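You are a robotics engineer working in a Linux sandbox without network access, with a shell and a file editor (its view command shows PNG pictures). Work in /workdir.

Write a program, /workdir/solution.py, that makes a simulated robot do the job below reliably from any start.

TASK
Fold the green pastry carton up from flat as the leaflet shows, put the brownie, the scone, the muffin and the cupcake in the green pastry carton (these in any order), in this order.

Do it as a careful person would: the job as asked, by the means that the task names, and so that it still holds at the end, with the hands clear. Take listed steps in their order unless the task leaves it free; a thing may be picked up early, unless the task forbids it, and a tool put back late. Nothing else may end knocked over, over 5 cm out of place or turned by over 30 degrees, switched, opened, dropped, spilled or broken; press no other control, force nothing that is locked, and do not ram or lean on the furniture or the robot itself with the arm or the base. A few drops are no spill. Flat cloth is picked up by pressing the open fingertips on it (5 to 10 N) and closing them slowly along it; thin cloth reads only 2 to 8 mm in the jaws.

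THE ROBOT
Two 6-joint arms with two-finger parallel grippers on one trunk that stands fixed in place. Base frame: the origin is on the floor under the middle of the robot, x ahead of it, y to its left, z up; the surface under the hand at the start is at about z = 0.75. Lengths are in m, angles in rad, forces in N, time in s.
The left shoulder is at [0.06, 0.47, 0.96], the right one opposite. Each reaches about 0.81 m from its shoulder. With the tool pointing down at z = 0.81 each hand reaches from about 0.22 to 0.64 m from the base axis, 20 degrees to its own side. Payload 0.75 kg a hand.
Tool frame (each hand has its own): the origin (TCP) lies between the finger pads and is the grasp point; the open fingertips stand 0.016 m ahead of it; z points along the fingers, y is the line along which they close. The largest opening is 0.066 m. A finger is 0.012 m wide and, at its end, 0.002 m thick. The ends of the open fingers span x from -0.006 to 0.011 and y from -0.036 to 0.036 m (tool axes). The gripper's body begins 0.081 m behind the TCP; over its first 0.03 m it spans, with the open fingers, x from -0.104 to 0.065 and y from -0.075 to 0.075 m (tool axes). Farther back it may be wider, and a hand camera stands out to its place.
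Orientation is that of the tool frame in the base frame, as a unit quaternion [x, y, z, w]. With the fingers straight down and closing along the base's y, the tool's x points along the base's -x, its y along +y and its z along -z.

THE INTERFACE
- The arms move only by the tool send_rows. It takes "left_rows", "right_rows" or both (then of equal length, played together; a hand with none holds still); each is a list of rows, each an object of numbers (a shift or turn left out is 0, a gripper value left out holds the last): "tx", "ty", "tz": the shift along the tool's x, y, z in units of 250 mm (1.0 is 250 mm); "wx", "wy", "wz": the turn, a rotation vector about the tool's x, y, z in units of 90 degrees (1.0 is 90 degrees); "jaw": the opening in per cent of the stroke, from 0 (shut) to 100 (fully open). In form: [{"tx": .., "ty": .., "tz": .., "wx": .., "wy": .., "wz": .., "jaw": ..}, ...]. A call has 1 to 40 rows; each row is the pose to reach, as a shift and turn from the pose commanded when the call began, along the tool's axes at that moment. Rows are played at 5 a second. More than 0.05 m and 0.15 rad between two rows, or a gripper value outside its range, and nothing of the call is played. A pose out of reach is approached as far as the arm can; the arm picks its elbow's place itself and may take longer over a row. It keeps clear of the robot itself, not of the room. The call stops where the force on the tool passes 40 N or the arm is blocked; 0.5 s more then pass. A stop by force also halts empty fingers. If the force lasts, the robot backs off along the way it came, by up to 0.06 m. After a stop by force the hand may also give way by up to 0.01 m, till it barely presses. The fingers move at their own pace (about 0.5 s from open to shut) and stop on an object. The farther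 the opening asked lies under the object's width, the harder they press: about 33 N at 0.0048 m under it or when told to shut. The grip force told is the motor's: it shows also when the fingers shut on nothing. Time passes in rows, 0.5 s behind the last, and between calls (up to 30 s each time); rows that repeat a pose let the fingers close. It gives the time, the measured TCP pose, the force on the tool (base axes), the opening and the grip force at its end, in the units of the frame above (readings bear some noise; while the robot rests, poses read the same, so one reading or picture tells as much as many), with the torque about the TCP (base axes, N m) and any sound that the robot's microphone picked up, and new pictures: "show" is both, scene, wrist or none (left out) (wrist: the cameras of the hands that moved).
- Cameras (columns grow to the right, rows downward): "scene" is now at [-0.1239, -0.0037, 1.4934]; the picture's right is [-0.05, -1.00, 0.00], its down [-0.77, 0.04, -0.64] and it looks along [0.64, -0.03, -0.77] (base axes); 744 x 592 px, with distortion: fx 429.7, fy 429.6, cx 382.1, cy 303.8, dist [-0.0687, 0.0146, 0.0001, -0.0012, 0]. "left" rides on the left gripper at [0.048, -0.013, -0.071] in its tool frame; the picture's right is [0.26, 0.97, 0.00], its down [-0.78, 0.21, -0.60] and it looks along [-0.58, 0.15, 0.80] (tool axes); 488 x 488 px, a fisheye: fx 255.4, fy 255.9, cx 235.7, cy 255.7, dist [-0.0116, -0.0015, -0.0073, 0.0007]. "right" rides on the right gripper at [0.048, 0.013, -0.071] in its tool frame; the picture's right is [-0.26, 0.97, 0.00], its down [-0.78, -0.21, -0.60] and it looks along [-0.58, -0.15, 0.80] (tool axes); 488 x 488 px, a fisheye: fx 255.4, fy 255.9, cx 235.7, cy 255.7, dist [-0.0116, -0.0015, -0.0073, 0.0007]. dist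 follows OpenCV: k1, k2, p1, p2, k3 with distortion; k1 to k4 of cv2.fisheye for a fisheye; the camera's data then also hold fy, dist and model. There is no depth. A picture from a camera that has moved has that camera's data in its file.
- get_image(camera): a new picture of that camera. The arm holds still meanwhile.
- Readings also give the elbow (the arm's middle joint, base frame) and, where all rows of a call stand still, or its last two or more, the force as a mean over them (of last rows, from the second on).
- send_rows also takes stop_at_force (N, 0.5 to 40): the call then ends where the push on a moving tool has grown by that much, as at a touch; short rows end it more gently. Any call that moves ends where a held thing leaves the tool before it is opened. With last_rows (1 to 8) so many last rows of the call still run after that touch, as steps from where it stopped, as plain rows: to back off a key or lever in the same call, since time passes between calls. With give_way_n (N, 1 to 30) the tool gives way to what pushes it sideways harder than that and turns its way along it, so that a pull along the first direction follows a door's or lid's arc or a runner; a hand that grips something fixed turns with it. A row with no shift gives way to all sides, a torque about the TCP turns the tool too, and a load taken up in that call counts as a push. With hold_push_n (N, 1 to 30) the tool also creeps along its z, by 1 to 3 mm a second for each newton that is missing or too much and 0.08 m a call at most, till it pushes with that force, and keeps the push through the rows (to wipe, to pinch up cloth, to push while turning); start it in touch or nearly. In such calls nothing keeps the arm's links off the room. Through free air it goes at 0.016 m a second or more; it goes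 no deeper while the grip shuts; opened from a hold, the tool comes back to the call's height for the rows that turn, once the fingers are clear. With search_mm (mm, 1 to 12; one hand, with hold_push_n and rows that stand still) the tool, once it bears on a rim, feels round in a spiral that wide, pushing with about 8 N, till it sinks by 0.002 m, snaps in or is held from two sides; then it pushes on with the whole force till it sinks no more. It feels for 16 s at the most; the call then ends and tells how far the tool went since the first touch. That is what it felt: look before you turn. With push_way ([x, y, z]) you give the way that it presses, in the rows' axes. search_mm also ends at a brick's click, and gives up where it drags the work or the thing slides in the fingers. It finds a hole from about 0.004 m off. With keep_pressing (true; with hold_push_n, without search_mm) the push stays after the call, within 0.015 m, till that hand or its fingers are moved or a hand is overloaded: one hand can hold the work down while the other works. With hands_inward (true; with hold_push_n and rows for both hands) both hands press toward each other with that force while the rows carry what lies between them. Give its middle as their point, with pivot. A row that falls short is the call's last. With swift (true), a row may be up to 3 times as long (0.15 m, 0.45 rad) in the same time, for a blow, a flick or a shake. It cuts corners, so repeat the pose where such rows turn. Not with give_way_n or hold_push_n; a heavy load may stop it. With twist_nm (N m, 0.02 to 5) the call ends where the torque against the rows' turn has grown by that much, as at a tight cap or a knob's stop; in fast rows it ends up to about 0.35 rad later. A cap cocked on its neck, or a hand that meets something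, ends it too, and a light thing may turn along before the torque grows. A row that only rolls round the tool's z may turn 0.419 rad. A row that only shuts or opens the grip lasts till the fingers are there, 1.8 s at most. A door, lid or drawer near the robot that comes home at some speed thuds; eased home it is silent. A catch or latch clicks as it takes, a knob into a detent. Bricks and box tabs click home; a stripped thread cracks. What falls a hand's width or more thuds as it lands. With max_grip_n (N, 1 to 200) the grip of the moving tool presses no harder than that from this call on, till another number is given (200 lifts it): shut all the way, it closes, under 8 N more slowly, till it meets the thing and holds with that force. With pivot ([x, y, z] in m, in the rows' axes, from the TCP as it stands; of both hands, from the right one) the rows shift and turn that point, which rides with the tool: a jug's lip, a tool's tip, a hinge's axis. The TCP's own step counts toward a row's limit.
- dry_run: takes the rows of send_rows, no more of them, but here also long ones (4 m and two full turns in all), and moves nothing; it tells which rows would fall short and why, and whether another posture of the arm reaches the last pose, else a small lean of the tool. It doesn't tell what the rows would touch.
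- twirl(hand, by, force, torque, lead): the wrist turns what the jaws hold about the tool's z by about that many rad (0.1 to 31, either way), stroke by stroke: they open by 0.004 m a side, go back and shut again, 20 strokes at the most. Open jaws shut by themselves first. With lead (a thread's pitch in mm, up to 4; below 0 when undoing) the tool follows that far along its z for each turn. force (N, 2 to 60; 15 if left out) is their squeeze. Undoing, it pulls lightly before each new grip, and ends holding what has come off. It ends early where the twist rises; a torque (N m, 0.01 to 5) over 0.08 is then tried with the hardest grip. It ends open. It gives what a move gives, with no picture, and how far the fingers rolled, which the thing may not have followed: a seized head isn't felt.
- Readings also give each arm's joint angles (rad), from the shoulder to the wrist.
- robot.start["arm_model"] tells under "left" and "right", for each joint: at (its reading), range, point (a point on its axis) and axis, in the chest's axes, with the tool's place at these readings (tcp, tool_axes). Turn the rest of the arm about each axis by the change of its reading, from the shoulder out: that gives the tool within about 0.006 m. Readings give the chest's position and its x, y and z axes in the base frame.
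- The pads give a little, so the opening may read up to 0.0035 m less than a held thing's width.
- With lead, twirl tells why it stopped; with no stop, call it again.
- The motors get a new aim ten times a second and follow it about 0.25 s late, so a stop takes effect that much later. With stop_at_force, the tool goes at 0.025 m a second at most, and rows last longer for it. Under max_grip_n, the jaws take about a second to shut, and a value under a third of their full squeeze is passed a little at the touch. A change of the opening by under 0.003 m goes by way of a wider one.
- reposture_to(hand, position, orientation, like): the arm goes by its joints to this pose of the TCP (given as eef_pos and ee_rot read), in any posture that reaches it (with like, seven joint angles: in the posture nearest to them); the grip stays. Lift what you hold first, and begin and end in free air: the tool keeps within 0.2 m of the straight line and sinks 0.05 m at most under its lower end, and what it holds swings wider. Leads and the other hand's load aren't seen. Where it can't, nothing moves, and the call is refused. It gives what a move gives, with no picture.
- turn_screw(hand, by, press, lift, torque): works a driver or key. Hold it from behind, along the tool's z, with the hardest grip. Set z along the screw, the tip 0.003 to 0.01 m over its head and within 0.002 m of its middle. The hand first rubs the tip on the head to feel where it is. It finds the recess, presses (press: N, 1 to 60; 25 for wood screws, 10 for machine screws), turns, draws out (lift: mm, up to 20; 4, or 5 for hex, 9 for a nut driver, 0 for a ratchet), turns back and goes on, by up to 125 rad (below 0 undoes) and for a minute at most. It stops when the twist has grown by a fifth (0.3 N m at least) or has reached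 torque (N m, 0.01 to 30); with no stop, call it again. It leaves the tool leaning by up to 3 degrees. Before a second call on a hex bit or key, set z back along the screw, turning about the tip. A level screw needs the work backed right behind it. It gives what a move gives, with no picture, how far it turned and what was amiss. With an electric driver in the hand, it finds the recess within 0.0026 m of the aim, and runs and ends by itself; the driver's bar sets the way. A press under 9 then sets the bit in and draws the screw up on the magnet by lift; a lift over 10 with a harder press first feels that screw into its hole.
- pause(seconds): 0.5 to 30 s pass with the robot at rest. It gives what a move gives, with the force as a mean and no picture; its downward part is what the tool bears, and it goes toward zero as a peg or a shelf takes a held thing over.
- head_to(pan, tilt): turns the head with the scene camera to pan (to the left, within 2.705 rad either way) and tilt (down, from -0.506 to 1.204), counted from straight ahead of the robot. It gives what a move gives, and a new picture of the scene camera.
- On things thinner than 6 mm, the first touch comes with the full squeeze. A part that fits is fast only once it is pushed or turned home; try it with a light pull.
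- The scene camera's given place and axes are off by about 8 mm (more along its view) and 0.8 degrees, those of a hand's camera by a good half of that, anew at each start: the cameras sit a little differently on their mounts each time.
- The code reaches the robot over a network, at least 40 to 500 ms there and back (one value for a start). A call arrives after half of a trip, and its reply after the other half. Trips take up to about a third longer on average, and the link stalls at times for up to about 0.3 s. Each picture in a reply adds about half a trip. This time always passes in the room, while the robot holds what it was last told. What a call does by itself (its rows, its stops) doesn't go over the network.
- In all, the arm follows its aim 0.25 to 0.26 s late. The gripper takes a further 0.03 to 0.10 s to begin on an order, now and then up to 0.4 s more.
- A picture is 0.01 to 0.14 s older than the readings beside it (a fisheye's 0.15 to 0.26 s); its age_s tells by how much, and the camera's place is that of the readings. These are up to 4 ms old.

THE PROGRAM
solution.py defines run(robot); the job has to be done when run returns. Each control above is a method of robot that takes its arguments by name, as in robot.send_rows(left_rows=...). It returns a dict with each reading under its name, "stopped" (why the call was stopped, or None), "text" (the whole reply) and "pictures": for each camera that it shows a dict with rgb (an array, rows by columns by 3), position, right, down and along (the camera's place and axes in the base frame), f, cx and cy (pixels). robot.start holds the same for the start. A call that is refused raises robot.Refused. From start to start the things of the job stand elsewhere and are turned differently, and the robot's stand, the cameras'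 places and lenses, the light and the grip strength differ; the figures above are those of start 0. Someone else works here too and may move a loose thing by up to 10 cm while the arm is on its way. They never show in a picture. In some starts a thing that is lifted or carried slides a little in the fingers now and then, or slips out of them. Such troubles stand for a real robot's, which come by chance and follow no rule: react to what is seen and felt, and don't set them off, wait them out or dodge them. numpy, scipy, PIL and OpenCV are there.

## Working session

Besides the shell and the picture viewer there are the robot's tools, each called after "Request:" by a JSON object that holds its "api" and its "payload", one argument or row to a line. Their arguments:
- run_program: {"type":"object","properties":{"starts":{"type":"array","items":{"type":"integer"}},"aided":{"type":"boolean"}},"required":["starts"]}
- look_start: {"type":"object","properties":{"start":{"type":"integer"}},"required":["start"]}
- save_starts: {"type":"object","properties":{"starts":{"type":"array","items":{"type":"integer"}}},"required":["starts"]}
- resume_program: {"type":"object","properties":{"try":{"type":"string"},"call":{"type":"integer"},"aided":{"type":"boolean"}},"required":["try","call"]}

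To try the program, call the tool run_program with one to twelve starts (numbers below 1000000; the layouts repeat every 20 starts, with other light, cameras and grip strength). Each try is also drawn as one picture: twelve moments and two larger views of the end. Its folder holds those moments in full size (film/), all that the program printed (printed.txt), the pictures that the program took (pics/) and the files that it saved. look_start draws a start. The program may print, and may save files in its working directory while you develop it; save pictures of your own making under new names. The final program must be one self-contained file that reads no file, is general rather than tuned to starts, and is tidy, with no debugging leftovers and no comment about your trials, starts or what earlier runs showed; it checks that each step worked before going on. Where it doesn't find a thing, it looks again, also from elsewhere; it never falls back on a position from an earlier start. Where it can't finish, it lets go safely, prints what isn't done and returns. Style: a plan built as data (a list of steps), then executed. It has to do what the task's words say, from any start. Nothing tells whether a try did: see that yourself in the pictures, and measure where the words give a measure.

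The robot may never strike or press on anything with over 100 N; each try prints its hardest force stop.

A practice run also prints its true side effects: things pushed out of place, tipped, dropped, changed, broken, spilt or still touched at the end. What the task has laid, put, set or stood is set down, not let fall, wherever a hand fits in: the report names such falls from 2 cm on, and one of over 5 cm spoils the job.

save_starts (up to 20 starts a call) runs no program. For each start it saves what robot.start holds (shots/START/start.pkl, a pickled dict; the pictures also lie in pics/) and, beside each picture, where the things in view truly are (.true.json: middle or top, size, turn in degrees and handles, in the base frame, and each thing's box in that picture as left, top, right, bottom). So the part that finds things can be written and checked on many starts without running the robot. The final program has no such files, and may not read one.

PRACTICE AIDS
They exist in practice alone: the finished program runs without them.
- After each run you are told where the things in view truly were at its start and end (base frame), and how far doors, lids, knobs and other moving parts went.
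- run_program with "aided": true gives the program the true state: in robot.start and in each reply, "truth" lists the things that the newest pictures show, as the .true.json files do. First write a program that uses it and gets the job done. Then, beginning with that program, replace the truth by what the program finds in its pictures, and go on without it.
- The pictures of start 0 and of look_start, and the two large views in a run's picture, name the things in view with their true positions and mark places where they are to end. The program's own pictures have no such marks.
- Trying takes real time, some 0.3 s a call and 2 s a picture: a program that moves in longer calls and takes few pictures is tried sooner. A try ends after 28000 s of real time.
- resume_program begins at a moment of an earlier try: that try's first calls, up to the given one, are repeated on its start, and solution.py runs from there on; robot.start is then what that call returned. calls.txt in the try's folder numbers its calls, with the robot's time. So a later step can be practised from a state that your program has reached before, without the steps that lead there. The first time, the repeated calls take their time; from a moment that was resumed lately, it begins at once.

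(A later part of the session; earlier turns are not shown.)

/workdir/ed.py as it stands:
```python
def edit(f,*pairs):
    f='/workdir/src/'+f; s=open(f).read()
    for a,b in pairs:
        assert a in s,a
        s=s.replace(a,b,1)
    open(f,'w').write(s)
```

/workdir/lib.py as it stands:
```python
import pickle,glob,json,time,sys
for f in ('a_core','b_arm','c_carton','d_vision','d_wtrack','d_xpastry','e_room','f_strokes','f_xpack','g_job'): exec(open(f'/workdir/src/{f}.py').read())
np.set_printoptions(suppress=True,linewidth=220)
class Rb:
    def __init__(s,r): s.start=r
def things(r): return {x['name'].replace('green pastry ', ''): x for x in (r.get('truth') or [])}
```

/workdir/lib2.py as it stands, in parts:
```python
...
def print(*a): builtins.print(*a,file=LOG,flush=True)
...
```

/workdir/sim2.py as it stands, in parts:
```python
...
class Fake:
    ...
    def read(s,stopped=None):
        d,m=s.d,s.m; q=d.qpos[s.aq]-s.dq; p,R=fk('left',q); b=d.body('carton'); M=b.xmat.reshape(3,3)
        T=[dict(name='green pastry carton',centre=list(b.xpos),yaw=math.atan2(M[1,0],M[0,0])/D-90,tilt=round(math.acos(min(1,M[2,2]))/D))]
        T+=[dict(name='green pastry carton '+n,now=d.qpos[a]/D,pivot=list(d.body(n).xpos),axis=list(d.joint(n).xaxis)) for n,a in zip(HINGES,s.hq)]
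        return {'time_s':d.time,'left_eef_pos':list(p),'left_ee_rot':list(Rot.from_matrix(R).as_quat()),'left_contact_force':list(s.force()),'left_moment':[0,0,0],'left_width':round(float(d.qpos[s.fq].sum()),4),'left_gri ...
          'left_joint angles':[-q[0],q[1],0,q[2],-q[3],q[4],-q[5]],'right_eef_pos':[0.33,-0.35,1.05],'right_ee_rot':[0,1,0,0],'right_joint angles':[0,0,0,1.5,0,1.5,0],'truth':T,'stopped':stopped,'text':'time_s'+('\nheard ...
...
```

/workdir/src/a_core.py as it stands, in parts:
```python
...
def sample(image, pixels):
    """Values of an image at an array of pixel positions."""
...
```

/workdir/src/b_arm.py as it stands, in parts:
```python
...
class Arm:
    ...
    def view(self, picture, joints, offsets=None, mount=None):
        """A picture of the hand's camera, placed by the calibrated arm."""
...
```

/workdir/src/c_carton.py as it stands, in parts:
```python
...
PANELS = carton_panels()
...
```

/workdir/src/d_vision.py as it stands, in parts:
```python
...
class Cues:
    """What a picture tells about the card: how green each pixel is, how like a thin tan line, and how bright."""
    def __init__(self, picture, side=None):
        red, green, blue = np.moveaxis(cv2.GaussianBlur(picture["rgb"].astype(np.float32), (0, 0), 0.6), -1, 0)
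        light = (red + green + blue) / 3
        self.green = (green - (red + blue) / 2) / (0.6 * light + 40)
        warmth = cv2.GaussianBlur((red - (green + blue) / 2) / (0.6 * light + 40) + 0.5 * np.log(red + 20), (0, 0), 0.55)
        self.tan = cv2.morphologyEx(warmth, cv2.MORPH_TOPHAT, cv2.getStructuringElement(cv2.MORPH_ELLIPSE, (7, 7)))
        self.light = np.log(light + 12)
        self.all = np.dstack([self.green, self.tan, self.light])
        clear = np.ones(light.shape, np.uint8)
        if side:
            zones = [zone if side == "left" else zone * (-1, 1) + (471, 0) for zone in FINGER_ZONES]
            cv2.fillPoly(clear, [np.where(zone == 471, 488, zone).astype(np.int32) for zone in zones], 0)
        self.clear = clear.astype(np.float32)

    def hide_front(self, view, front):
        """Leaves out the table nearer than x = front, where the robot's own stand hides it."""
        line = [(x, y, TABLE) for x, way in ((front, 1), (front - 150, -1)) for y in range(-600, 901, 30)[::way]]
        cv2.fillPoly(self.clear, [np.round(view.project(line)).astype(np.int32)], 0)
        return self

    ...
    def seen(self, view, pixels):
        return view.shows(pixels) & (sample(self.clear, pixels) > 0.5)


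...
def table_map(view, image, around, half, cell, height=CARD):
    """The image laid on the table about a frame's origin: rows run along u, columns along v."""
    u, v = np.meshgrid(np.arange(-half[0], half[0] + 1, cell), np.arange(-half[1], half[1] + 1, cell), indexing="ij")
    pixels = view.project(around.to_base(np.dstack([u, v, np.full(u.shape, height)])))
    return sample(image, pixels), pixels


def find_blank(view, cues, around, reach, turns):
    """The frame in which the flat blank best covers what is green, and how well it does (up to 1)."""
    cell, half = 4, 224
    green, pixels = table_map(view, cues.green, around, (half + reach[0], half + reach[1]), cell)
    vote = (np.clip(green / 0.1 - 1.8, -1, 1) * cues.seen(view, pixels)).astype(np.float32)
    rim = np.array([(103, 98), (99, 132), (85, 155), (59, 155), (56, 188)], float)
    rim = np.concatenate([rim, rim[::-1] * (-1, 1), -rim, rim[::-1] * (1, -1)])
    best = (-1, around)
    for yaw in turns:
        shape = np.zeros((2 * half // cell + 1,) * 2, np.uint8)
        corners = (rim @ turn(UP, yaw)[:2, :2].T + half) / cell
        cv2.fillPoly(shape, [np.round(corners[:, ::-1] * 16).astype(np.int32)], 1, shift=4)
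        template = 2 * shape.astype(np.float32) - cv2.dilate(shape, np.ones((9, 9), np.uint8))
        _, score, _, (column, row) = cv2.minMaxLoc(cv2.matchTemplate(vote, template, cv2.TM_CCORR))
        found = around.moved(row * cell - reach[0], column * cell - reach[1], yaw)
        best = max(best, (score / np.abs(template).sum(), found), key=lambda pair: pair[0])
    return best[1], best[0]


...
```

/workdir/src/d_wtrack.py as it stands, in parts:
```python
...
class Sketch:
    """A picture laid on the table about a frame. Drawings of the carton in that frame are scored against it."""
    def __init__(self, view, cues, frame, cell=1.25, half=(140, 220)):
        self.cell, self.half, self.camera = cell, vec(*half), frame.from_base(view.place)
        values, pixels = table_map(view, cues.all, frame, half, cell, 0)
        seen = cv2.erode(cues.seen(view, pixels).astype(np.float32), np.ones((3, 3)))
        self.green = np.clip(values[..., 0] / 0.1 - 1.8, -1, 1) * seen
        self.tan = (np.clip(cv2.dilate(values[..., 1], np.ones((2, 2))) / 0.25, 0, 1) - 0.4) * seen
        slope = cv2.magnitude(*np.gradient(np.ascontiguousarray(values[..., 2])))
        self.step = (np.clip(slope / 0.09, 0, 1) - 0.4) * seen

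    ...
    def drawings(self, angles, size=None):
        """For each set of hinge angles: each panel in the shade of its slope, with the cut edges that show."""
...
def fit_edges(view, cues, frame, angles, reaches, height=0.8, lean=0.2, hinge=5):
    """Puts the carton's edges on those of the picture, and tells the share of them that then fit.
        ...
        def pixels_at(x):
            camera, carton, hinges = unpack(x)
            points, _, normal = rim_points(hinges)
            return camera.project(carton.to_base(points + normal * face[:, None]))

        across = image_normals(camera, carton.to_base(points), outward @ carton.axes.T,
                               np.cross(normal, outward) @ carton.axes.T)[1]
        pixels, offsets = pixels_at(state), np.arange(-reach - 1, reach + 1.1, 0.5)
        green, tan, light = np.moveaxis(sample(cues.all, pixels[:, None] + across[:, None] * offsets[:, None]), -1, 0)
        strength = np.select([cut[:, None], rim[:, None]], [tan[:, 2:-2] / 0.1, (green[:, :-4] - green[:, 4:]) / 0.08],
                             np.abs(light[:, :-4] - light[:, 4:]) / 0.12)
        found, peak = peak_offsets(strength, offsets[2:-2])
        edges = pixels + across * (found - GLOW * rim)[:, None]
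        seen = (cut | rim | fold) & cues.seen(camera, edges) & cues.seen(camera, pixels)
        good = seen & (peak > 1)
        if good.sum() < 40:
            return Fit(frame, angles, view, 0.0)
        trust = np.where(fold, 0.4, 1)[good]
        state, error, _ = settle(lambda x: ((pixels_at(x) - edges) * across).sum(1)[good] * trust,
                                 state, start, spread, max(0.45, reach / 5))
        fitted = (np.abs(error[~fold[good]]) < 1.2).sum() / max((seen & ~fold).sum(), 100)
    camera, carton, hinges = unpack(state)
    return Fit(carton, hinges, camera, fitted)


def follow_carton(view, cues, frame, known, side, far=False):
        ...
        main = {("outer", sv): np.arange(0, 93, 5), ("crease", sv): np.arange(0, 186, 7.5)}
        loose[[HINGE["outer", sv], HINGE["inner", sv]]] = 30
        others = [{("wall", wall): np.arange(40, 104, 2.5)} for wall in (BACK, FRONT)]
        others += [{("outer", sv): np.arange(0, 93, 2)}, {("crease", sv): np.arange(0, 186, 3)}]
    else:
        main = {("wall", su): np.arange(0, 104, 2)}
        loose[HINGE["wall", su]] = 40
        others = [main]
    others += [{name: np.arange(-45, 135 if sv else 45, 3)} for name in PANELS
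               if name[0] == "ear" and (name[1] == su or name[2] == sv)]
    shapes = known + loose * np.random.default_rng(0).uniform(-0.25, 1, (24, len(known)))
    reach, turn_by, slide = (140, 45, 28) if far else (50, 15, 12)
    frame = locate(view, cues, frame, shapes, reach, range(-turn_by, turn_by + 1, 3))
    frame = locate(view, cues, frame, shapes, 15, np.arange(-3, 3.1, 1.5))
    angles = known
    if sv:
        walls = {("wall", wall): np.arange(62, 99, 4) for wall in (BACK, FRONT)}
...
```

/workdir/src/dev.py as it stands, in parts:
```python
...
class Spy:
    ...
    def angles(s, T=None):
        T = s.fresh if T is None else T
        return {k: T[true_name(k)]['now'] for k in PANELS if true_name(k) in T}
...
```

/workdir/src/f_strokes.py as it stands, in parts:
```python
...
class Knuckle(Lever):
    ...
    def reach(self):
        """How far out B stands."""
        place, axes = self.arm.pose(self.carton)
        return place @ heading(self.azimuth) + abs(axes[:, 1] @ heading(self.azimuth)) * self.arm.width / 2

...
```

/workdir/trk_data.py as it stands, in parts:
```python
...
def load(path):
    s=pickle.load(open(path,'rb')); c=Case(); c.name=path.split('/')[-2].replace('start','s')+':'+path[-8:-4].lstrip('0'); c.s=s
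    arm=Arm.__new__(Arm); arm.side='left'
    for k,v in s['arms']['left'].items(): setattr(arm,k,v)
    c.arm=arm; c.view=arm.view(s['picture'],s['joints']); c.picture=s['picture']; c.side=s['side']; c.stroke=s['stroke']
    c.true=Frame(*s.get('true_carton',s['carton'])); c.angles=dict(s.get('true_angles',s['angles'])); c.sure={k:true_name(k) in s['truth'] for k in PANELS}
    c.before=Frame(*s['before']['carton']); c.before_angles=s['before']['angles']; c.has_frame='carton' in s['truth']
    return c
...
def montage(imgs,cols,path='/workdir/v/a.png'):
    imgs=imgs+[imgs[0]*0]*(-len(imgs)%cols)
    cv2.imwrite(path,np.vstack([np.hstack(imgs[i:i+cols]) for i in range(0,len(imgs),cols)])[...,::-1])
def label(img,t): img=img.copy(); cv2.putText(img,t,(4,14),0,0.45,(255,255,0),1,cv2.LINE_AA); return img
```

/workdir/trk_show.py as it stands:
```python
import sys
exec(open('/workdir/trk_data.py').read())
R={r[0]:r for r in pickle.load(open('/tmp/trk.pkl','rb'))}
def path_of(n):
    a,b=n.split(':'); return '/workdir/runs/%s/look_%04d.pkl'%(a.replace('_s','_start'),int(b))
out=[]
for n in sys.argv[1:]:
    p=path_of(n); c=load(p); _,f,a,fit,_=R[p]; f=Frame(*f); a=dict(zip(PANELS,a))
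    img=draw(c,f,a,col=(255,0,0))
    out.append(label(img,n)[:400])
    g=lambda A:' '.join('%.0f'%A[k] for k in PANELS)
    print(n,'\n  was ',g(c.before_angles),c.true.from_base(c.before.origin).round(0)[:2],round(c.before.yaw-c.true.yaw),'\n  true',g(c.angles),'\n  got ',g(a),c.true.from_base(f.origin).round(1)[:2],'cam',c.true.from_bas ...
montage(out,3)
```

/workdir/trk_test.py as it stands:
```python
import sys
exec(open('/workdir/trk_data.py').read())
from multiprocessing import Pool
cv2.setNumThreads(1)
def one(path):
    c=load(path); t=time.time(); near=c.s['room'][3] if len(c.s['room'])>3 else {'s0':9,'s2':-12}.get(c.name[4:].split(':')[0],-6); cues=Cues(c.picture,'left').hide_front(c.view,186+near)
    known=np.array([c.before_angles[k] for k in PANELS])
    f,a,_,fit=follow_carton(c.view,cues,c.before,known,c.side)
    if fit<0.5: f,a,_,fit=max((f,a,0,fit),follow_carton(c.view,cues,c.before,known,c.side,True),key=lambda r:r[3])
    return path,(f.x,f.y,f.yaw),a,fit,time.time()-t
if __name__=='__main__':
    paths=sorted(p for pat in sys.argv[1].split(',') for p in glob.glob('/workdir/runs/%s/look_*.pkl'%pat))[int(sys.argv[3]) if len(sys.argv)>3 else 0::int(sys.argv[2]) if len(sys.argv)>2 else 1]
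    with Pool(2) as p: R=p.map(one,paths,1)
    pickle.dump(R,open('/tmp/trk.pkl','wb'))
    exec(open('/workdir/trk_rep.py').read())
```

```bash
cd /workdir; cat trk_data.py trk_rep.py; time OMP_NUM_THREADS=1 python3 trk_test.py '062*' 1 | tail -50
```

```text
exec(open('/workdir/lib.py').read())
def true_name(key):
    fb = {1: 'back', -1: 'front'}; lr = {1: 'left', -1: 'right'}
    if key[0] == 'wall': return 'carton %s wall' % fb[key[1]]
    if key[0] == 'ear': return 'carton %s %s ear' % (lr[key[2]], fb[key[1]])
    return 'carton %s %s' % (lr[key[1]], {'outer': 'outer wall', 'top': 'wall top', 'inner': 'inner wall'}[key[0]])
class Case: pass
def load(path):
    s=pickle.load(open(path,'rb')); c=Case(); c.name=path.split('/')[-2].replace('start','s')+':'+path[-8:-4].lstrip('0'); c.s=s
    arm=Arm.__new__(Arm); arm.side='left'
    for k,v in s['arms']['left'].items(): setattr(arm,k,v)
    c.arm=arm; c.view=arm.view(s['picture'],s['joints']); c.picture=s['picture']; c.side=s['side']; c.stroke=s['stroke']
    c.true=Frame(*s.get('true_carton',s['carton'])); c.angles=dict(s.get('true_angles',s['angles'])); c.sure={k:true_name(k) in s['truth'] for k in PANELS}
    c.before=Frame(*s['before']['carton']); c.before_angles=s['before']['angles']; c.has_frame='carton' in s['truth']
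    return c
def cases(pattern='*'): return [load(p) for p in sorted(glob.glob('/workdir/runs/%s/look_*.pkl'%pattern))]
def draw(c,frame,angles,img=None,col=(255,0,0),k=1):
    img=cv2.resize(c.view.rgb,None,fx=k,fy=k,interpolation=cv2.INTER_CUBIC) if img is None else img
    poses=panel_poses([angles[n] for n in PANELS])
    for n,p in PANELS.items():
        o=np.array(p.outline,float); pts=np.concatenate([a+(b-a)*np.linspace(0,1,6)[:,None] for a,b in zip(o,np.roll(o,-1,0))])
        px=(c.view.project(frame.to_base(poses[n][0]+pts@poses[n][1][0,:,:2].T))+0.5)*k-0.5
        cv2.polylines(img,[np.round(px*16).astype(np.int32)],True,col,1,cv2.LINE_AA,4)
    return img
def montage(imgs,cols,path='/workdir/v/a.png'):
    imgs=imgs+[imgs[0]*0]*(-len(imgs)%cols)
    cv2.imwrite(path,np.vstack([np.hstack(imgs[i:i+cols]) for i in range(0,len(imgs),cols)])[...,::-1])
def label(img,t): img=img.copy(); cv2.putText(img,t,(4,14),0,0.45,(255,255,0),1,cv2.LINE_AA); return img
R=pickle.load(open('/tmp/trk.pkl','rb')); E={}; bad=[]
for path,f,a,fit,t in R:
    c=load(path); f=Frame(*f); a=dict(zip(PANELS,a)); su,sv=c.side; e={}
    if c.has_frame:
        d=c.true.from_base(f.origin); e.update(u=d[0],v=d[1],yaw=f.yaw-c.true.yaw)
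    T=c.angles; msg=[]
    for k in PANELS:
        if not c.sure[k]: continue
        if k[0]=='wall' and (k[1]==su or sv): e['wall%+d%s'%(k[1],'' if su else 'e')]=a[k]-T[k]
        if k[0]=='ear' and (k[1]==su or k[2]==sv): e['ear%+d%+d%s'%(k[1],k[2],'' if su else 'e')]=a[k]-T[k]
        if k[0]=='outer' and k[1]==sv: e['outer']=a[k]-T[k]
        if k[0]=='inner' and k[1]==sv and c.sure['top',sv]: e['crease']=crease_of(a,sv)-crease_of(T,sv)
    lim=lambda k: 1.3 if k=='yaw' else 2.5 if k in 'uv' else 7 if k[:3] in ('ear','cre') else 4
    big={k:round(v,1) for k,v in e.items() if abs(v)>lim(k)}
    if big or fit<0.6: bad.append(path); print(c.name,c.side,'fit %.2f'%fit,{k:float(v) for k,v in big.items()},(c.stroke or '')[:26])
    for k,v in e.items(): E.setdefault(re.sub(r'[+-]1','',k),[]).append(v)
print(len(R),'cases',len(bad),'flagged; time %.1f'%np.mean([r[4] for r in R]),'fit',np.percentile([r[3] for r in R],[0,5,50]).round(2))
print(' | '.join('%s %.1f~%.1f'%(k,np.median(v),1.48*np.median(np.abs(v-np.median(v)))) for k,v in E.items()))
pickle.dump(bad,open('/tmp/bad.pkl','wb'))
062_s22:487 (0, 1) fit 0.64 {'v': -2.8} Carry(350,96,0 1)
062_s22:494 (0, 1) fit 0.35 {'v': 13.6, 'outer': 21.9, 'crease': -20.8} Lever(-61,0 az180 gap22 a6
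062_s22:495 (0, 1) fit 0.50 {'v': -2.5, 'ear-1+1e': -8.7} Lever(-61,0 az180 gap22 a6
062_s22:502 (0, 1) fit 0.23 {'v': 20.2, 'outer': 28.8, 'crease': -28.1} Lever(-61,0 az180 gap22 a8
062_s22:503 (0, 1) fit 0.38 {'v': 13.2, 'outer': 21.2, 'crease': -19.6} Lever(-61,0 az180 gap22 a8
062_s22:506 (0, 1) fit 0.23 {'v': 19.7, 'outer': 28.7, 'crease': -28.1} Lever(-61,0 az180 gap22 a8
062_s22:507 (0, 1) fit 0.35 {'v': 19.7, 'outer': 28.9, 'crease': -27.7} Lever(-61,0 az180 gap22 a8
062_s22:527 (0, 1) fit 0.42 {'crease': -14.7} RollOver
062_s22:528 (0, 1) fit 0.53 {'crease': -14.1} RollOver
062_s22:533 (0, 1) fit 0.45 {'crease': -9.3} Press
062_s22:534 (0, 1) fit 0.55 {'crease': -8.7} Press
062_s22:535 (0, -1) fit 0.91 {'ear+1-1e': 17.1, 'ear-1-1e': 17.6} Press
062_s22:551 (0, -1) fit 0.95 {'wall+1e': 6.4, 'ear+1-1e': 13.4, 'ear-1-1e': 13.6, 'crease': -99.4} RollOver
062_s22:570 (0, -1) fit 0.89 {'ear+1-1e': 13.4, 'ear-1-1e': 13.6, 'crease': -37.1} RollOver
062_s22:586 (0, -1) fit 0.91 {'ear+1-1e': 13.1, 'ear-1-1e': 13.6, 'crease': -36.7} RollOver
062_s22:602 (0, -1) fit 0.89 {'ear+1-1e': 12.8, 'ear-1-1e': 13.6, 'crease': -37.2} RollOver
062_s22:618 (0, -1) fit 0.90 {'ear+1-1e': 12.8, 'ear-1-1e': 13.6, 'crease': -39.9} RollOver
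062_s22:634 (0, -1) fit 0.90 {'ear+1-1e': 12.1, 'ear-1-1e': 13.6, 'crease': -36.6} RollOver
062_s22:650 (0, -1) fit 0.91 {'ear+1-1e': 12.1, 'ear-1-1e': 13.6, 'crease': -37.0} RollOver
062_s23:106 (-1, 0) fit 0.71 {'wall-1': 6.2} Lever(-77,-98 az-90 gap5 a
062_s23:283 (0, -1) fit 0.69 {'ear+1-1e': -7.4, 'crease': 8.9} Lever(0,-101 az-90 gap20 a
062_s23:360 (0, 1) fit 0.56 {'outer': 30.7, 'crease': -36.8} Lever(0,148 az90 gap27 a35
062_s23:417 (0, 1) fit 0.73 {'crease': -16.0} RollOver
062_s23:452 (0, -1) fit 0.99 {'crease': -11.6} RollOver
062_s23:455 (0, -1) fit 0.99 {'crease': -11.8} RollOver
062_s23:460 (0, -1) fit 0.99 {'crease': -11.9} Carry(284,192,0 1)
062_s30:27 (1, 0) fit 0.77 {'wall+1': 23.4, 'ear+1-1': -8.4} Lever(77,-98 az-90 gap5 a3
062_s30:31 (1, 0) fit 0.76 {'wall+1': 15.7} Drag(398,201,-32 )
062_s30:39 (1, 0) fit 0.78 {'wall+1': 13.8} Lever(61,0 az0 gap21 a16 r
062_s30:101 (-1, 0) fit 0.92 {'wall-1': -5.7} Lever(61,0 az0 gap45 a84 r
062_s30:208 (0, -1) fit 0.75 {'crease': -7.9} Lever(0,-148 az-90 gap21 a
062_s30:309 (0, 1) fit 0.71 {'ear+1+1e': -10.1} Lever(0,101 az90 gap20 a24
062_s30:316 (0, 1) fit 0.80 {'ear+1+1e': -11.2} Lever(61,0 az0 gap22 a72 r
062_s30:323 (0, 1) fit 0.85 {'ear+1+1e': -11.1} Lever(-61,0 az180 gap22 a6
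062_s30:343 (0, 1) fit 0.84 {'crease': -10.5} RollOver
062_s30:369 (0, -1) fit 0.85 {'crease': -9.0} RollOver
062_s30:372 (0, -1) fit 0.99 {'crease': -8.9} RollOver
062_s34:80 (-1, 0) fit 0.88 {'wall-1': 4.1} Lever(-77,-98 az-90 gap5 a
062_s34:279 (0, -1) fit 0.80 {'ear-1-1e': -8.6} Lever(0,-101 az-90 gap20 a
062_s34:350 (0, 1) fit 0.79 {'ear+1+1e': 13.3, 'ear-1+1e': 13.3} Lever(0,101 az90 gap20 a23
062_s34:358 (0, 1) fit 0.78 {'ear+1+1e': 13.5, 'ear-1+1e': 13.5} Lever(0,101 az90 gap31 a47
062_s34:371 (0, 1) fit 0.68 {'crease': 8.3} Lever(0,101 az90 gap30 a46
062_s34:424 (0, 1) fit 0.82 {'crease': -13.5} RollOver
062_s34:430 (0, -1) fit 0.97 {'v': 2.7, 'ear+1-1e': 7.8} Carry(370,137,0 -1)
062_s34:502 (0, -1) fit 0.99 {'crease': -12.1} RollOver
062_s34:507 (0, -1) fit 0.99 {'crease': -9.2} Press
062_s34:510 (0, -1) fit 1.00 {'crease': -9.2} Press
062_s34:515 (0, -1) fit 0.72 {'v': -3.3} Carry(345,8,0 -1)
277 cases 66 flagged; time 1.3 fit [0.23 0.49 0.77]
u 0.0~0.6 | v -0.2~0.7 | yaw -0.0~0.2 | wall 0.2~1.0 | ear 0.3~0.7 | walle -0.2~0.5 | eare 0.2~0.9 | outer 0.2~1.8 | crease -1.2~3.4
real	3m8.052s
user	5m58.108s
sys	0m10.939s
```

```bash
cd /workdir; python3 trk_show.py 062_s22:502 062_s22:551 062_s22:570 062_s23:360 062_s30:27 062_s30:31
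```

```text
062_s22:502 
  was  86 81 102 85 77 105 58 41 38 54 23 67 [-3. -2.] 0 
  true 85 86 86 85 85 106 60 44 28 56 25 38 
  got  84 87 106 86 87 106 89 3 41 56 25 68 [-0.8 20.2] cam [ -3. 131. 196.]
062_s22:551 
  was  90 87 103 86 87 103 91 96 82 58 43 40 [-2. -1.] 0 
  true 86 85 90 89 87 90 91 89 90 89 88 92 
  got  93 85 103 89 87 103 91 99 78 89 41 39 [0.9 0.5] cam [  -4. -130.  192.]
062_s22:570 
  was  93 85 103 89 87 103 91 99 78 89 41 39 [-0. -4.] 0 
  true 86 85 90 89 87 90 90 89 90 89 88 91 
  got  90 85 103 89 87 103 90 102 76 89 74 68 [0.2 0.3] cam [  -1. -133.  194.]
062_s23:360 
  was  84 80 90 70 62 87 -1 0 35 45 49 36 [1. 8.] 1 
  true 85 79 85 71 75 88 -0 59 35 49 47 30 
  got  85 79 94 70 76 88 31 5 52 49 47 33 [-1.4 -0.5] cam [ -6. 143. 205.]
062_s30:27 
  was  0 -2 3 2 2 0 3 -1 -2 1 0 -0 [-12. -11.] 8 
  true 0 0 17 -0 1 0 0 -1 -2 0 -0 -0 
  got  23 -2 9 3 1 -1 4 -1 -2 2 -1 -2 [ 0.1 -0.1] cam [ 67.   2. 195.]
062_s30:31 
  was  23 -2 9 3 1 -1 4 -1 -2 2 -1 -2 [-0. -3.] 0 
  true 0 0 17 0 2 0 0 0 -2 0 0 0 
  got  16 -4 11 1 2 0 3 -1 -2 3 -2 -3 [ 0.1 -0.4] cam [ 77.  -3. 196.]
```

View /workdir/v/a.png

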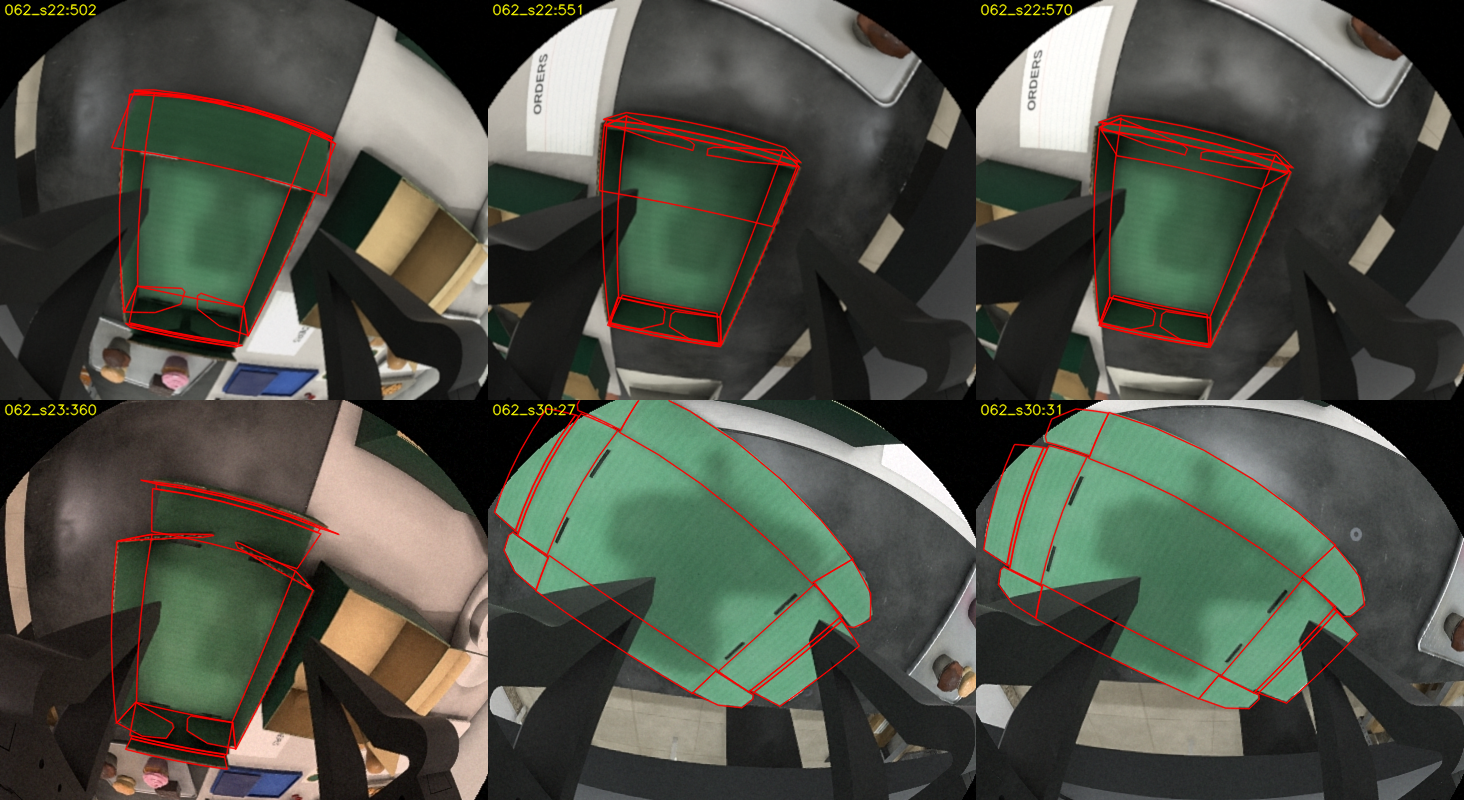

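```bash
cd /workdir; cat > t9.py <<'E'
exec(open('/workdir/trk_data.py').read())
import collections
paths=sorted(glob.glob('/workdir/runs/0[56]*/look_*.pkl'))
groups=collections.defaultdict(list)
for p in paths: groups[p.split('/')[-2].split('_')[1]].append(p)
bins=[0,12,18,25,35,50,70,100,150,256]
for st,ps in groups.items():
    A,B=[],[]
    for p in ps[::max(1,len(ps)//14)]:
        c=load(p)
        if not c.has_frame: continue
        cues=Cues(c.picture,'left').hide_front(c.view,186)
        sk=Sketch(c.view,cues,c.true); d=next(sk.drawings(np.array([c.angles[k] for k in PANELS])))>0
        rgb=cv2.GaussianBlur(c.picture['rgb'].astype(np.float32),(0,0),0.6)
        v,px=table_map(c.view,rgb,c.true,(140,220),1.25,0); seen=cues.seen(c.view,px)
        g=v[...,1]-(v[...,0]+v[...,2])/2; l=v.mean(-1); G=g/(0.6*l+40)
        i=cv2.erode(d.astype(np.uint8),np.ones((5,5)))>0; o=cv2.dilate(d.astype(np.uint8),np.ones((7,7)))==0
        A.append(np.c_[l,G][i&seen]); B.append(np.c_[l,G][o&seen])
    if not A: continue
    A,B=np.concatenate(A),np.concatenate(B)
    def row(X,q): return ' '.join('%4.1f%% %5.2f %5.2f|'%(100*m.mean(),*np.percentile(X[m,1],q)) if m.sum()>50 else ' '*17+'|' for a,b in zip(bins[:6],bins[1:]) for m in [(X[:,0]>=a)&(X[:,0]<b)])
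    print(st.ljust(8),'in ',row(A,(10,50))); print(' '*8,'out',row(B,(50,90)))
E
python3 t9.py
```

```text
Traceback (most recent call last):
  File "/workdir/t9.py", line 10, in <module>
    c=load(p)
  File "<string>", line 12, in load
  File "<string>", line 92, in view
AttributeError: 'Arm' object has no attribute 'shift'. Did you mean: 'drift'?
```

```bash
cd /workdir; sed -i "s/arm=Arm.__new__(Arm); arm.side='left'/arm=Arm.__new__(Arm); arm.side='left'; arm.shift=np.zeros(3)/" trk_data.py; python3 t9.py; ls runs | tr '\n' ' ' | tail -c 900
```

```text
002_start19 003_start8 004_start12 005_start12 006_start12 007_start12 008_start12 009_start12 010_start12 011_start12 012_start12 013_start12 014_start12 015_start12 016_start12 017_start12 018_start12 019_start12 020_start12 021_start12 022_start12 023_start12 024_start12 025_start12 026_start12 027_start12 028_start12 029_start12 030_start12 031_start12 032_start12 033_start12 034_start12 035_start12 036_start12 037_start12 038_start12 039_start12 040_start12 041_start12 042_start12 043_start12 044_start0 044_start1 044_start15 044_start18 044_start3 044_start9 045_start2 046_start0 046_start10 046_start2 046_start8 047_start0 047_start10 047_start2 047_start8 048_start0 049_start0 050_start0 051_start0 052_start0 053_start0 054_start0 055_start0 056_start0 057_start0 058_start0 059_start0 060_start0 061_start0 062_start22 062_start23 062_start30 062_start34 Traceback (most recent call last):
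  File "/workdir/t9.py", line 18, in <module>
    A.append(np.c_[l,G][i&seen]); B.append(np.c_[l,G][o&seen])
             ~~~~~~~~~~^^^^^^^^
IndexError: boolean index did not match indexed array along axis 1; size of axis is 706 but size of corresponding boolean axis is 353
```

```bash
cd /workdir; sed -i "s/np.c_\[l,G\]/np.dstack([l,G])/g; s#runs/0\[56\]\*/#runs/0[46][72]*/#" t9.py; python3 t9.py
```

```text
start0   in                   |  0.0%  0.15  0.18|  0.3%  0.18  0.21|  1.6%  0.21  0.25|  7.6%  0.25  0.29| 11.9%  0.27  0.33|
         out                  |                  |  0.2%  0.16  0.20|  2.8%  0.03  0.19|  7.8%  0.03  0.04| 24.6%  0.03  0.04|
start10  in                   |                  |                  |                  |  0.0%  0.16  0.25|  0.3%  0.30  0.35|
         out                  |                  |  3.0%  0.03  0.04| 13.5%  0.03  0.05| 10.8%  0.05  0.08| 40.6%  0.04  0.06|
start2   in                   |                  |                  |  0.1%  0.06  0.10|  0.3%  0.05  0.07|  0.3%  0.25  0.32|
         out                  |                  |                  |  0.0%  0.04  0.05|  2.3%  0.04  0.05| 14.0%  0.03  0.04|
start8   in   0.0%  0.05  0.13|  0.1%  0.12  0.15|  0.3%  0.17  0.20|  2.0%  0.20  0.23| 10.4%  0.24  0.28| 15.1%  0.27  0.31|
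         out                  |                  |  0.3%  0.08  0.15|  2.1%  0.02  0.18|  9.3%  0.02  0.04| 40.1%  0.01  0.02|
start22  in   2.4%  0.06  0.12|  2.2%  0.15  0.18|  3.1%  0.17  0.22|  5.9%  0.21  0.26| 11.9%  0.24  0.29| 18.9%  0.27  0.33|
         out  0.3%  0.11  0.15|  2.3%  0.18  0.22|  2.6%  0.16  0.22|  2.8%  0.03  0.15| 18.6%  0.02  0.03| 33.5%  0.02  0.03|
start23  in   1.3%  0.04  0.10|  1.3%  0.11  0.16|  2.4%  0.15  0.19|  6.4%  0.16  0.22| 11.2%  0.16  0.24| 14.0%  0.22  0.28|
         out  0.1%  0.08  0.18|  0.7%  0.14  0.21|  1.5%  0.11  0.21|  4.3%  0.00  0.22| 14.7% -0.02  0.00| 39.1% -0.02 -0.01|
start30  in   0.2%  0.08  0.12|  0.6%  0.12  0.17|  1.4%  0.15  0.20|  3.6%  0.20  0.25|  8.3%  0.24  0.29| 12.7%  0.26  0.32|
         out                  |                  |  0.1%  0.16  0.19|  1.9%  0.02  0.16|  5.3%  0.02  0.04| 24.3%  0.02  0.04|
start34  in   0.5%  0.12  0.14|  0.9%  0.14  0.17|  1.8%  0.19  0.22|  4.0%  0.23  0.27| 10.5%  0.27  0.31| 15.8%  0.29  0.34|
         out                  |                  |  0.0%  0.03  0.18|  2.6%  0.03  0.04|  6.7%  0.04  0.06| 26.6%  0.04  0.05|
```

```bash
cd /workdir; cp -r src old/src_2030; python3 - <<'E'
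from ed import edit
edit('d_vision.py',
('''        self.green = (green - (red + blue) / 2) / (0.6 * light + 40)
''','''        excess = green - (red + blue) / 2
        grey = (np.abs(excess) < 0.1 * light) & (light > 30) & (light < 200)
        excess -= light * (np.median(excess[grey] / light[grey]) if grey.any() else 0)
        self.green = excess / (0.6 * light + 40)
        self.card = np.clip(excess / (0.085 * light + 0.8) - 1.8, -1, 1)
'''),
('np.dstack([self.green, self.tan, self.light])','np.dstack([self.green, self.tan, self.light, self.card])'),
('''    green, pixels = table_map(view, cues.green, around, (half + reach[0], half + reach[1]), cell)
    vote = (np.clip(green / 0.1 - 1.8, -1, 1) * cues.seen(view, pixels)).astype(np.float32)''',
'''    card, pixels = table_map(view, cues.card, around, (half + reach[0], half + reach[1]), cell)
    vote = (card * cues.seen(view, pixels)).astype(np.float32)'''))
edit('d_wtrack.py',
('self.green = np.clip(values[..., 0] / 0.1 - 1.8, -1, 1) * seen','self.green = values[..., 3] * seen'),
('green, tan, light = np.moveaxis(sample(cues.all','green, tan, light, _ = np.moveaxis(sample(cues.all'),
('np.arange(-45, 135 if sv else 45, 3)','np.arange(-45, 91 if sv else 45, 3)'))
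E
cat lib.py | head -20; grep -n "def sample" -A8 src/a_core.py; cp /tmp/trk.pkl /tmp/trk0.pkl
python3 - <<'E'
import pickle
b=pickle.load(open('/tmp/bad.pkl','rb')); pickle.dump(b,open('/tmp/bad0.pkl','wb'))
s=open('/workdir/trk_test.py').read()
s=s.replace("    with Pool(2)","    if sys.argv[1]=='bad': paths=pickle.load(open('/tmp/bad0.pkl','rb'))\n    with Pool(2)")
open('/workdir/trk_test.py','w').write(s)
E
time OMP_NUM_THREADS=1 python3 trk_test.py bad | cut -c1-130
```

```text
import pickle,glob,json,time,sys
for f in ('a_core','b_arm','c_carton','d_vision','d_wtrack','d_xpastry','e_room','f_strokes','f_xpack','g_job'): exec(open(f'/workdir/src/{f}.py').read())
np.set_printoptions(suppress=True,linewidth=220)
class Rb:
    def __init__(s,r): s.start=r
def things(r): return {x['name'].replace('green pastry ', ''): x for x in (r.get('truth') or [])}
128:def sample(image, pixels):
129-    """Values of an image at an array of pixel positions."""
130-    flat = np.asarray(pixels, np.float32).reshape(-1, 2)
131-    padded = np.zeros((len(flat) // 1024 + 1, 1024, 2), np.float32)
132-    padded.reshape(-1, 2)[:len(flat)] = flat
133-    values = cv2.remap(image, padded, None, cv2.INTER_LINEAR, borderMode=cv2.BORDER_REPLICATE)
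134-    return values.reshape((-1,) + image.shape[2:])[:len(flat)].reshape(pixels.shape[:-1] + image.shape[2:])
135-
136-
062_s22:241 (-1, 0) fit 0.57 {} Lever(-61,0 az180 gap45 a8
062_s22:379 (0, -1) fit 0.63 {'wall+1e': 5.2, 'crease': 8.4} Lever(0,-101 az-90 gap32 a
062_s22:380 (0, 1) fit 0.49 {} Lever(0,-101 az-90 gap32 a
062_s22:386 (0, 1) fit 0.65 {'wall+1e': 4.3} Carry(337,96,0 -1)
062_s22:409 (0, 1) fit 0.50 {} Lever(0,148 az90 gap21 a20
062_s22:417 (0, 1) fit 0.53 {} Lever(0,148 az90 gap21 a29
062_s22:441 (0, 1) fit 0.50 {} Lever(0,148 az90 gap21 a33
062_s22:442 (0, 1) fit 0.48 {} Lever(0,148 az90 gap21 a33
062_s22:450 (0, 1) fit 0.47 {} Lever(0,148 az90 gap27 a41
062_s22:451 (0, 1) fit 0.50 {} Lever(0,148 az90 gap27 a41
062_s22:462 (0, 1) fit 0.46 {} Lever(0,101 az90 gap10 a1 
062_s22:463 (0, 1) fit 0.52 {} Lever(0,101 az90 gap10 a1 
062_s22:472 (0, 1) fit 0.51 {'crease': 9.0} Lever(0,101 az90 gap20 a25
062_s22:473 (0, 1) fit 0.37 {} Lever(0,101 az90 gap20 a25
062_s22:476 (0, 1) fit 0.49 {'crease': 52.9} Lever(0,101 az90 gap20 a25
062_s22:481 (0, 1) fit 0.49 {} Carry(301,96,0 1)
062_s22:486 (0, 1) fit 0.42 {'v': -2.8, 'ear-1+1e': -8.2} Carry(350,96,0 1)
062_s22:487 (0, 1) fit 0.62 {'v': -2.7} Carry(350,96,0 1)
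062_s22:494 (0, 1) fit 0.48 {'v': -4.5, 'ear-1+1e': -8.7, 'outer': -6.1, 'crease': 10.1} Lever(-61,0 az180 gap22 a6
062_s22:495 (0, 1) fit 0.50 {'ear-1+1e': -8.7} Lever(-61,0 az180 gap22 a6
062_s22:502 (0, 1) fit 0.49 {'ear-1+1e': -8.7, 'outer': -4.3, 'crease': 7.5} Lever(-61,0 az180 gap22 a8
062_s22:503 (0, 1) fit 0.57 {'ear-1+1e': -8.7} Lever(-61,0 az180 gap22 a8
062_s22:506 (0, 1) fit 0.51 {'ear-1+1e': -8.7, 'crease': 8.0} Lever(-61,0 az180 gap22 a8
062_s22:507 (0, 1) fit 0.48 {'ear-1+1e': -8.7, 'crease': 7.2} Lever(-61,0 az180 gap22 a8
062_s22:527 (0, 1) fit 0.34 {'v': -12.2, 'wall+1e': 6.1, 'outer': -24.5, 'crease': -85.8} RollOver
062_s22:528 (0, 1) fit 0.54 {'crease': -14.1} RollOver
062_s22:533 (0, 1) fit 0.46 {'crease': -9.2} Press
062_s22:534 (0, 1) fit 0.58 {'crease': -9.2} Press
062_s22:535 (0, -1) fit 0.91 {'ear+1-1e': 17.1, 'ear-1-1e': 17.6} Press
062_s22:551 (0, -1) fit 0.83 {'ear+1-1e': 13.4, 'ear-1-1e': 13.6, 'outer': -8.0, 'crease': -55.2} RollOver
062_s22:570 (0, -1) fit 0.88 {'ear+1-1e': 13.4, 'ear-1-1e': 13.6, 'crease': -36.6} RollOver
062_s22:586 (0, -1) fit 0.90 {'ear+1-1e': 13.4, 'ear-1-1e': 13.6, 'crease': -35.5} RollOver
062_s22:602 (0, -1) fit 0.88 {'ear+1-1e': 12.7, 'ear-1-1e': 13.6, 'crease': -37.4} RollOver
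062_s22:618 (0, -1) fit 0.89 {'ear+1-1e': 12.8, 'ear-1-1e': 13.6, 'crease': -39.0} RollOver
062_s22:634 (0, -1) fit 0.91 {'ear+1-1e': 12.2, 'ear-1-1e': 13.6, 'crease': -35.4} RollOver
062_s22:650 (0, -1) fit 0.92 {'ear+1-1e': 12.1, 'ear-1-1e': 13.6, 'crease': -37.0} RollOver
062_s23:283 (0, -1) fit 0.68 {'ear+1-1e': -8.7, 'ear-1-1e': -7.6, 'crease': 7.1} Lever(0,-101 az-90 gap20 a
062_s23:417 (0, 1) fit 0.74 {'crease': -13.1} RollOver
062_s23:452 (0, -1) fit 0.97 {'crease': -11.6} RollOver
062_s23:455 (0, -1) fit 0.98 {'crease': -11.7} RollOver
062_s23:460 (0, -1) fit 0.98 {'crease': -11.9} Carry(284,192,0 1)
062_s30:27 (1, 0) fit 0.73 {'wall+1': 23.4, 'ear+1-1': -8.5} Lever(77,-98 az-90 gap5 a3
062_s30:31 (1, 0) fit 0.74 {'wall+1': 16.0} Drag(398,201,-32 )
062_s30:39 (1, 0) fit 0.75 {'wall+1': 14.6} Lever(61,0 az0 gap21 a16 r
062_s30:101 (-1, 0) fit 0.90 {'wall-1': -5.7} Lever(61,0 az0 gap45 a84 r
062_s30:208 (0, -1) fit 0.75 {'crease': -7.8} Lever(0,-148 az-90 gap21 a
062_s30:309 (0, 1) fit 0.72 {'ear+1+1e': -10.1} Lever(0,101 az90 gap20 a24
062_s30:316 (0, 1) fit 0.80 {'ear+1+1e': -11.2} Lever(61,0 az0 gap22 a72 r
062_s30:323 (0, 1) fit 0.85 {'ear+1+1e': -11.1} Lever(-61,0 az180 gap22 a6
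062_s30:343 (0, 1) fit 0.86 {'crease': -10.4} RollOver
062_s30:369 (0, -1) fit 0.85 {'crease': -9.1} RollOver
062_s30:372 (0, -1) fit 0.99 {'crease': -8.9} RollOver
062_s34:350 (0, 1) fit 0.79 {'ear+1+1e': 13.2, 'ear-1+1e': 13.3} Lever(0,101 az90 gap20 a23
062_s34:358 (0, 1) fit 0.78 {'ear+1+1e': 13.5, 'ear-1+1e': 13.5} Lever(0,101 az90 gap31 a47
062_s34:371 (0, 1) fit 0.69 {'crease': 7.9} Lever(0,101 az90 gap30 a46
062_s34:424 (0, 1) fit 0.82 {'crease': -13.5} RollOver
062_s34:430 (0, -1) fit 0.98 {'ear+1-1e': 7.7} Carry(370,137,0 -1)
062_s34:502 (0, -1) fit 1.00 {'crease': -12.1} RollOver
062_s34:507 (0, -1) fit 0.99 {'crease': -9.3} Press
062_s34:510 (0, -1) fit 0.92 {'outer': -8.7, 'crease': -12.4} Press
062_s34:515 (0, -1) fit 0.73 {'v': -3.3} Carry(345,8,0 -1)
66 cases 61 flagged; time 2.2 fit [0.34 0.46 0.72]
u 0.2~0.5 | v -0.3~0.8 | yaw -0.1~0.2 | wall 3.8~14.0 | ear -0.5~2.1 | walle 0.0~0.6 | eare -0.4~6.3 | outer -1.1~0.9 | crease 0.9
real	1m13.396s
user	2m17.722s
sys	0m5.260s
```

```bash
cd /workdir; cat > t10.py <<'E'
import sys
exec(open('/workdir/trk_data.py').read())
src=open('/workdir/src/d_wtrack.py').read().replace("        fitted = (np.abs(error[~fold","        global DBG; DBG=(pixels,seen,good,fold,cut,error)\n        fitted = (np.abs(error[~fold")
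exec(src)
out=[]
for n in sys.argv[1:]:
    a,b=n.split(':'); c=load('/workdir/runs/%s/look_%04d.pkl'%(a.replace('_s','_start'),int(b)))
    cues=Cues(c.picture,'left').hide_front(c.view,176)
    fit=fit_edges(c.view,cues,c.true,np.array([c.angles[k] for k in PANELS]),(4,3,2))
    px,seen,good,fold,cut,err=DBG; ok=np.zeros(len(px),bool); ok[good]=np.abs(err)<1.2
    img=cv2.resize((255*(c.view.rgb/255.)**0.6).astype(np.uint8),None,fx=2,fy=2,interpolation=cv2.INTER_CUBIC)
    for p,s,g,f,k,o in zip(px,seen,good,fold,cut,ok):
        if s and not f: cv2.circle(img,tuple(int(x) for x in p*2+1),2,(255,255,255) if o else (255,0,0) if k else (255,0,255) if g else (0,128,255),-1)
    out.append(label(img[140:800,160:760],'%s %.2f'%(n,fit.share)))
montage(out,len(out))
E
python3 t10.py 062_s22:409 062_s22:473
```

```text
(no output)
```

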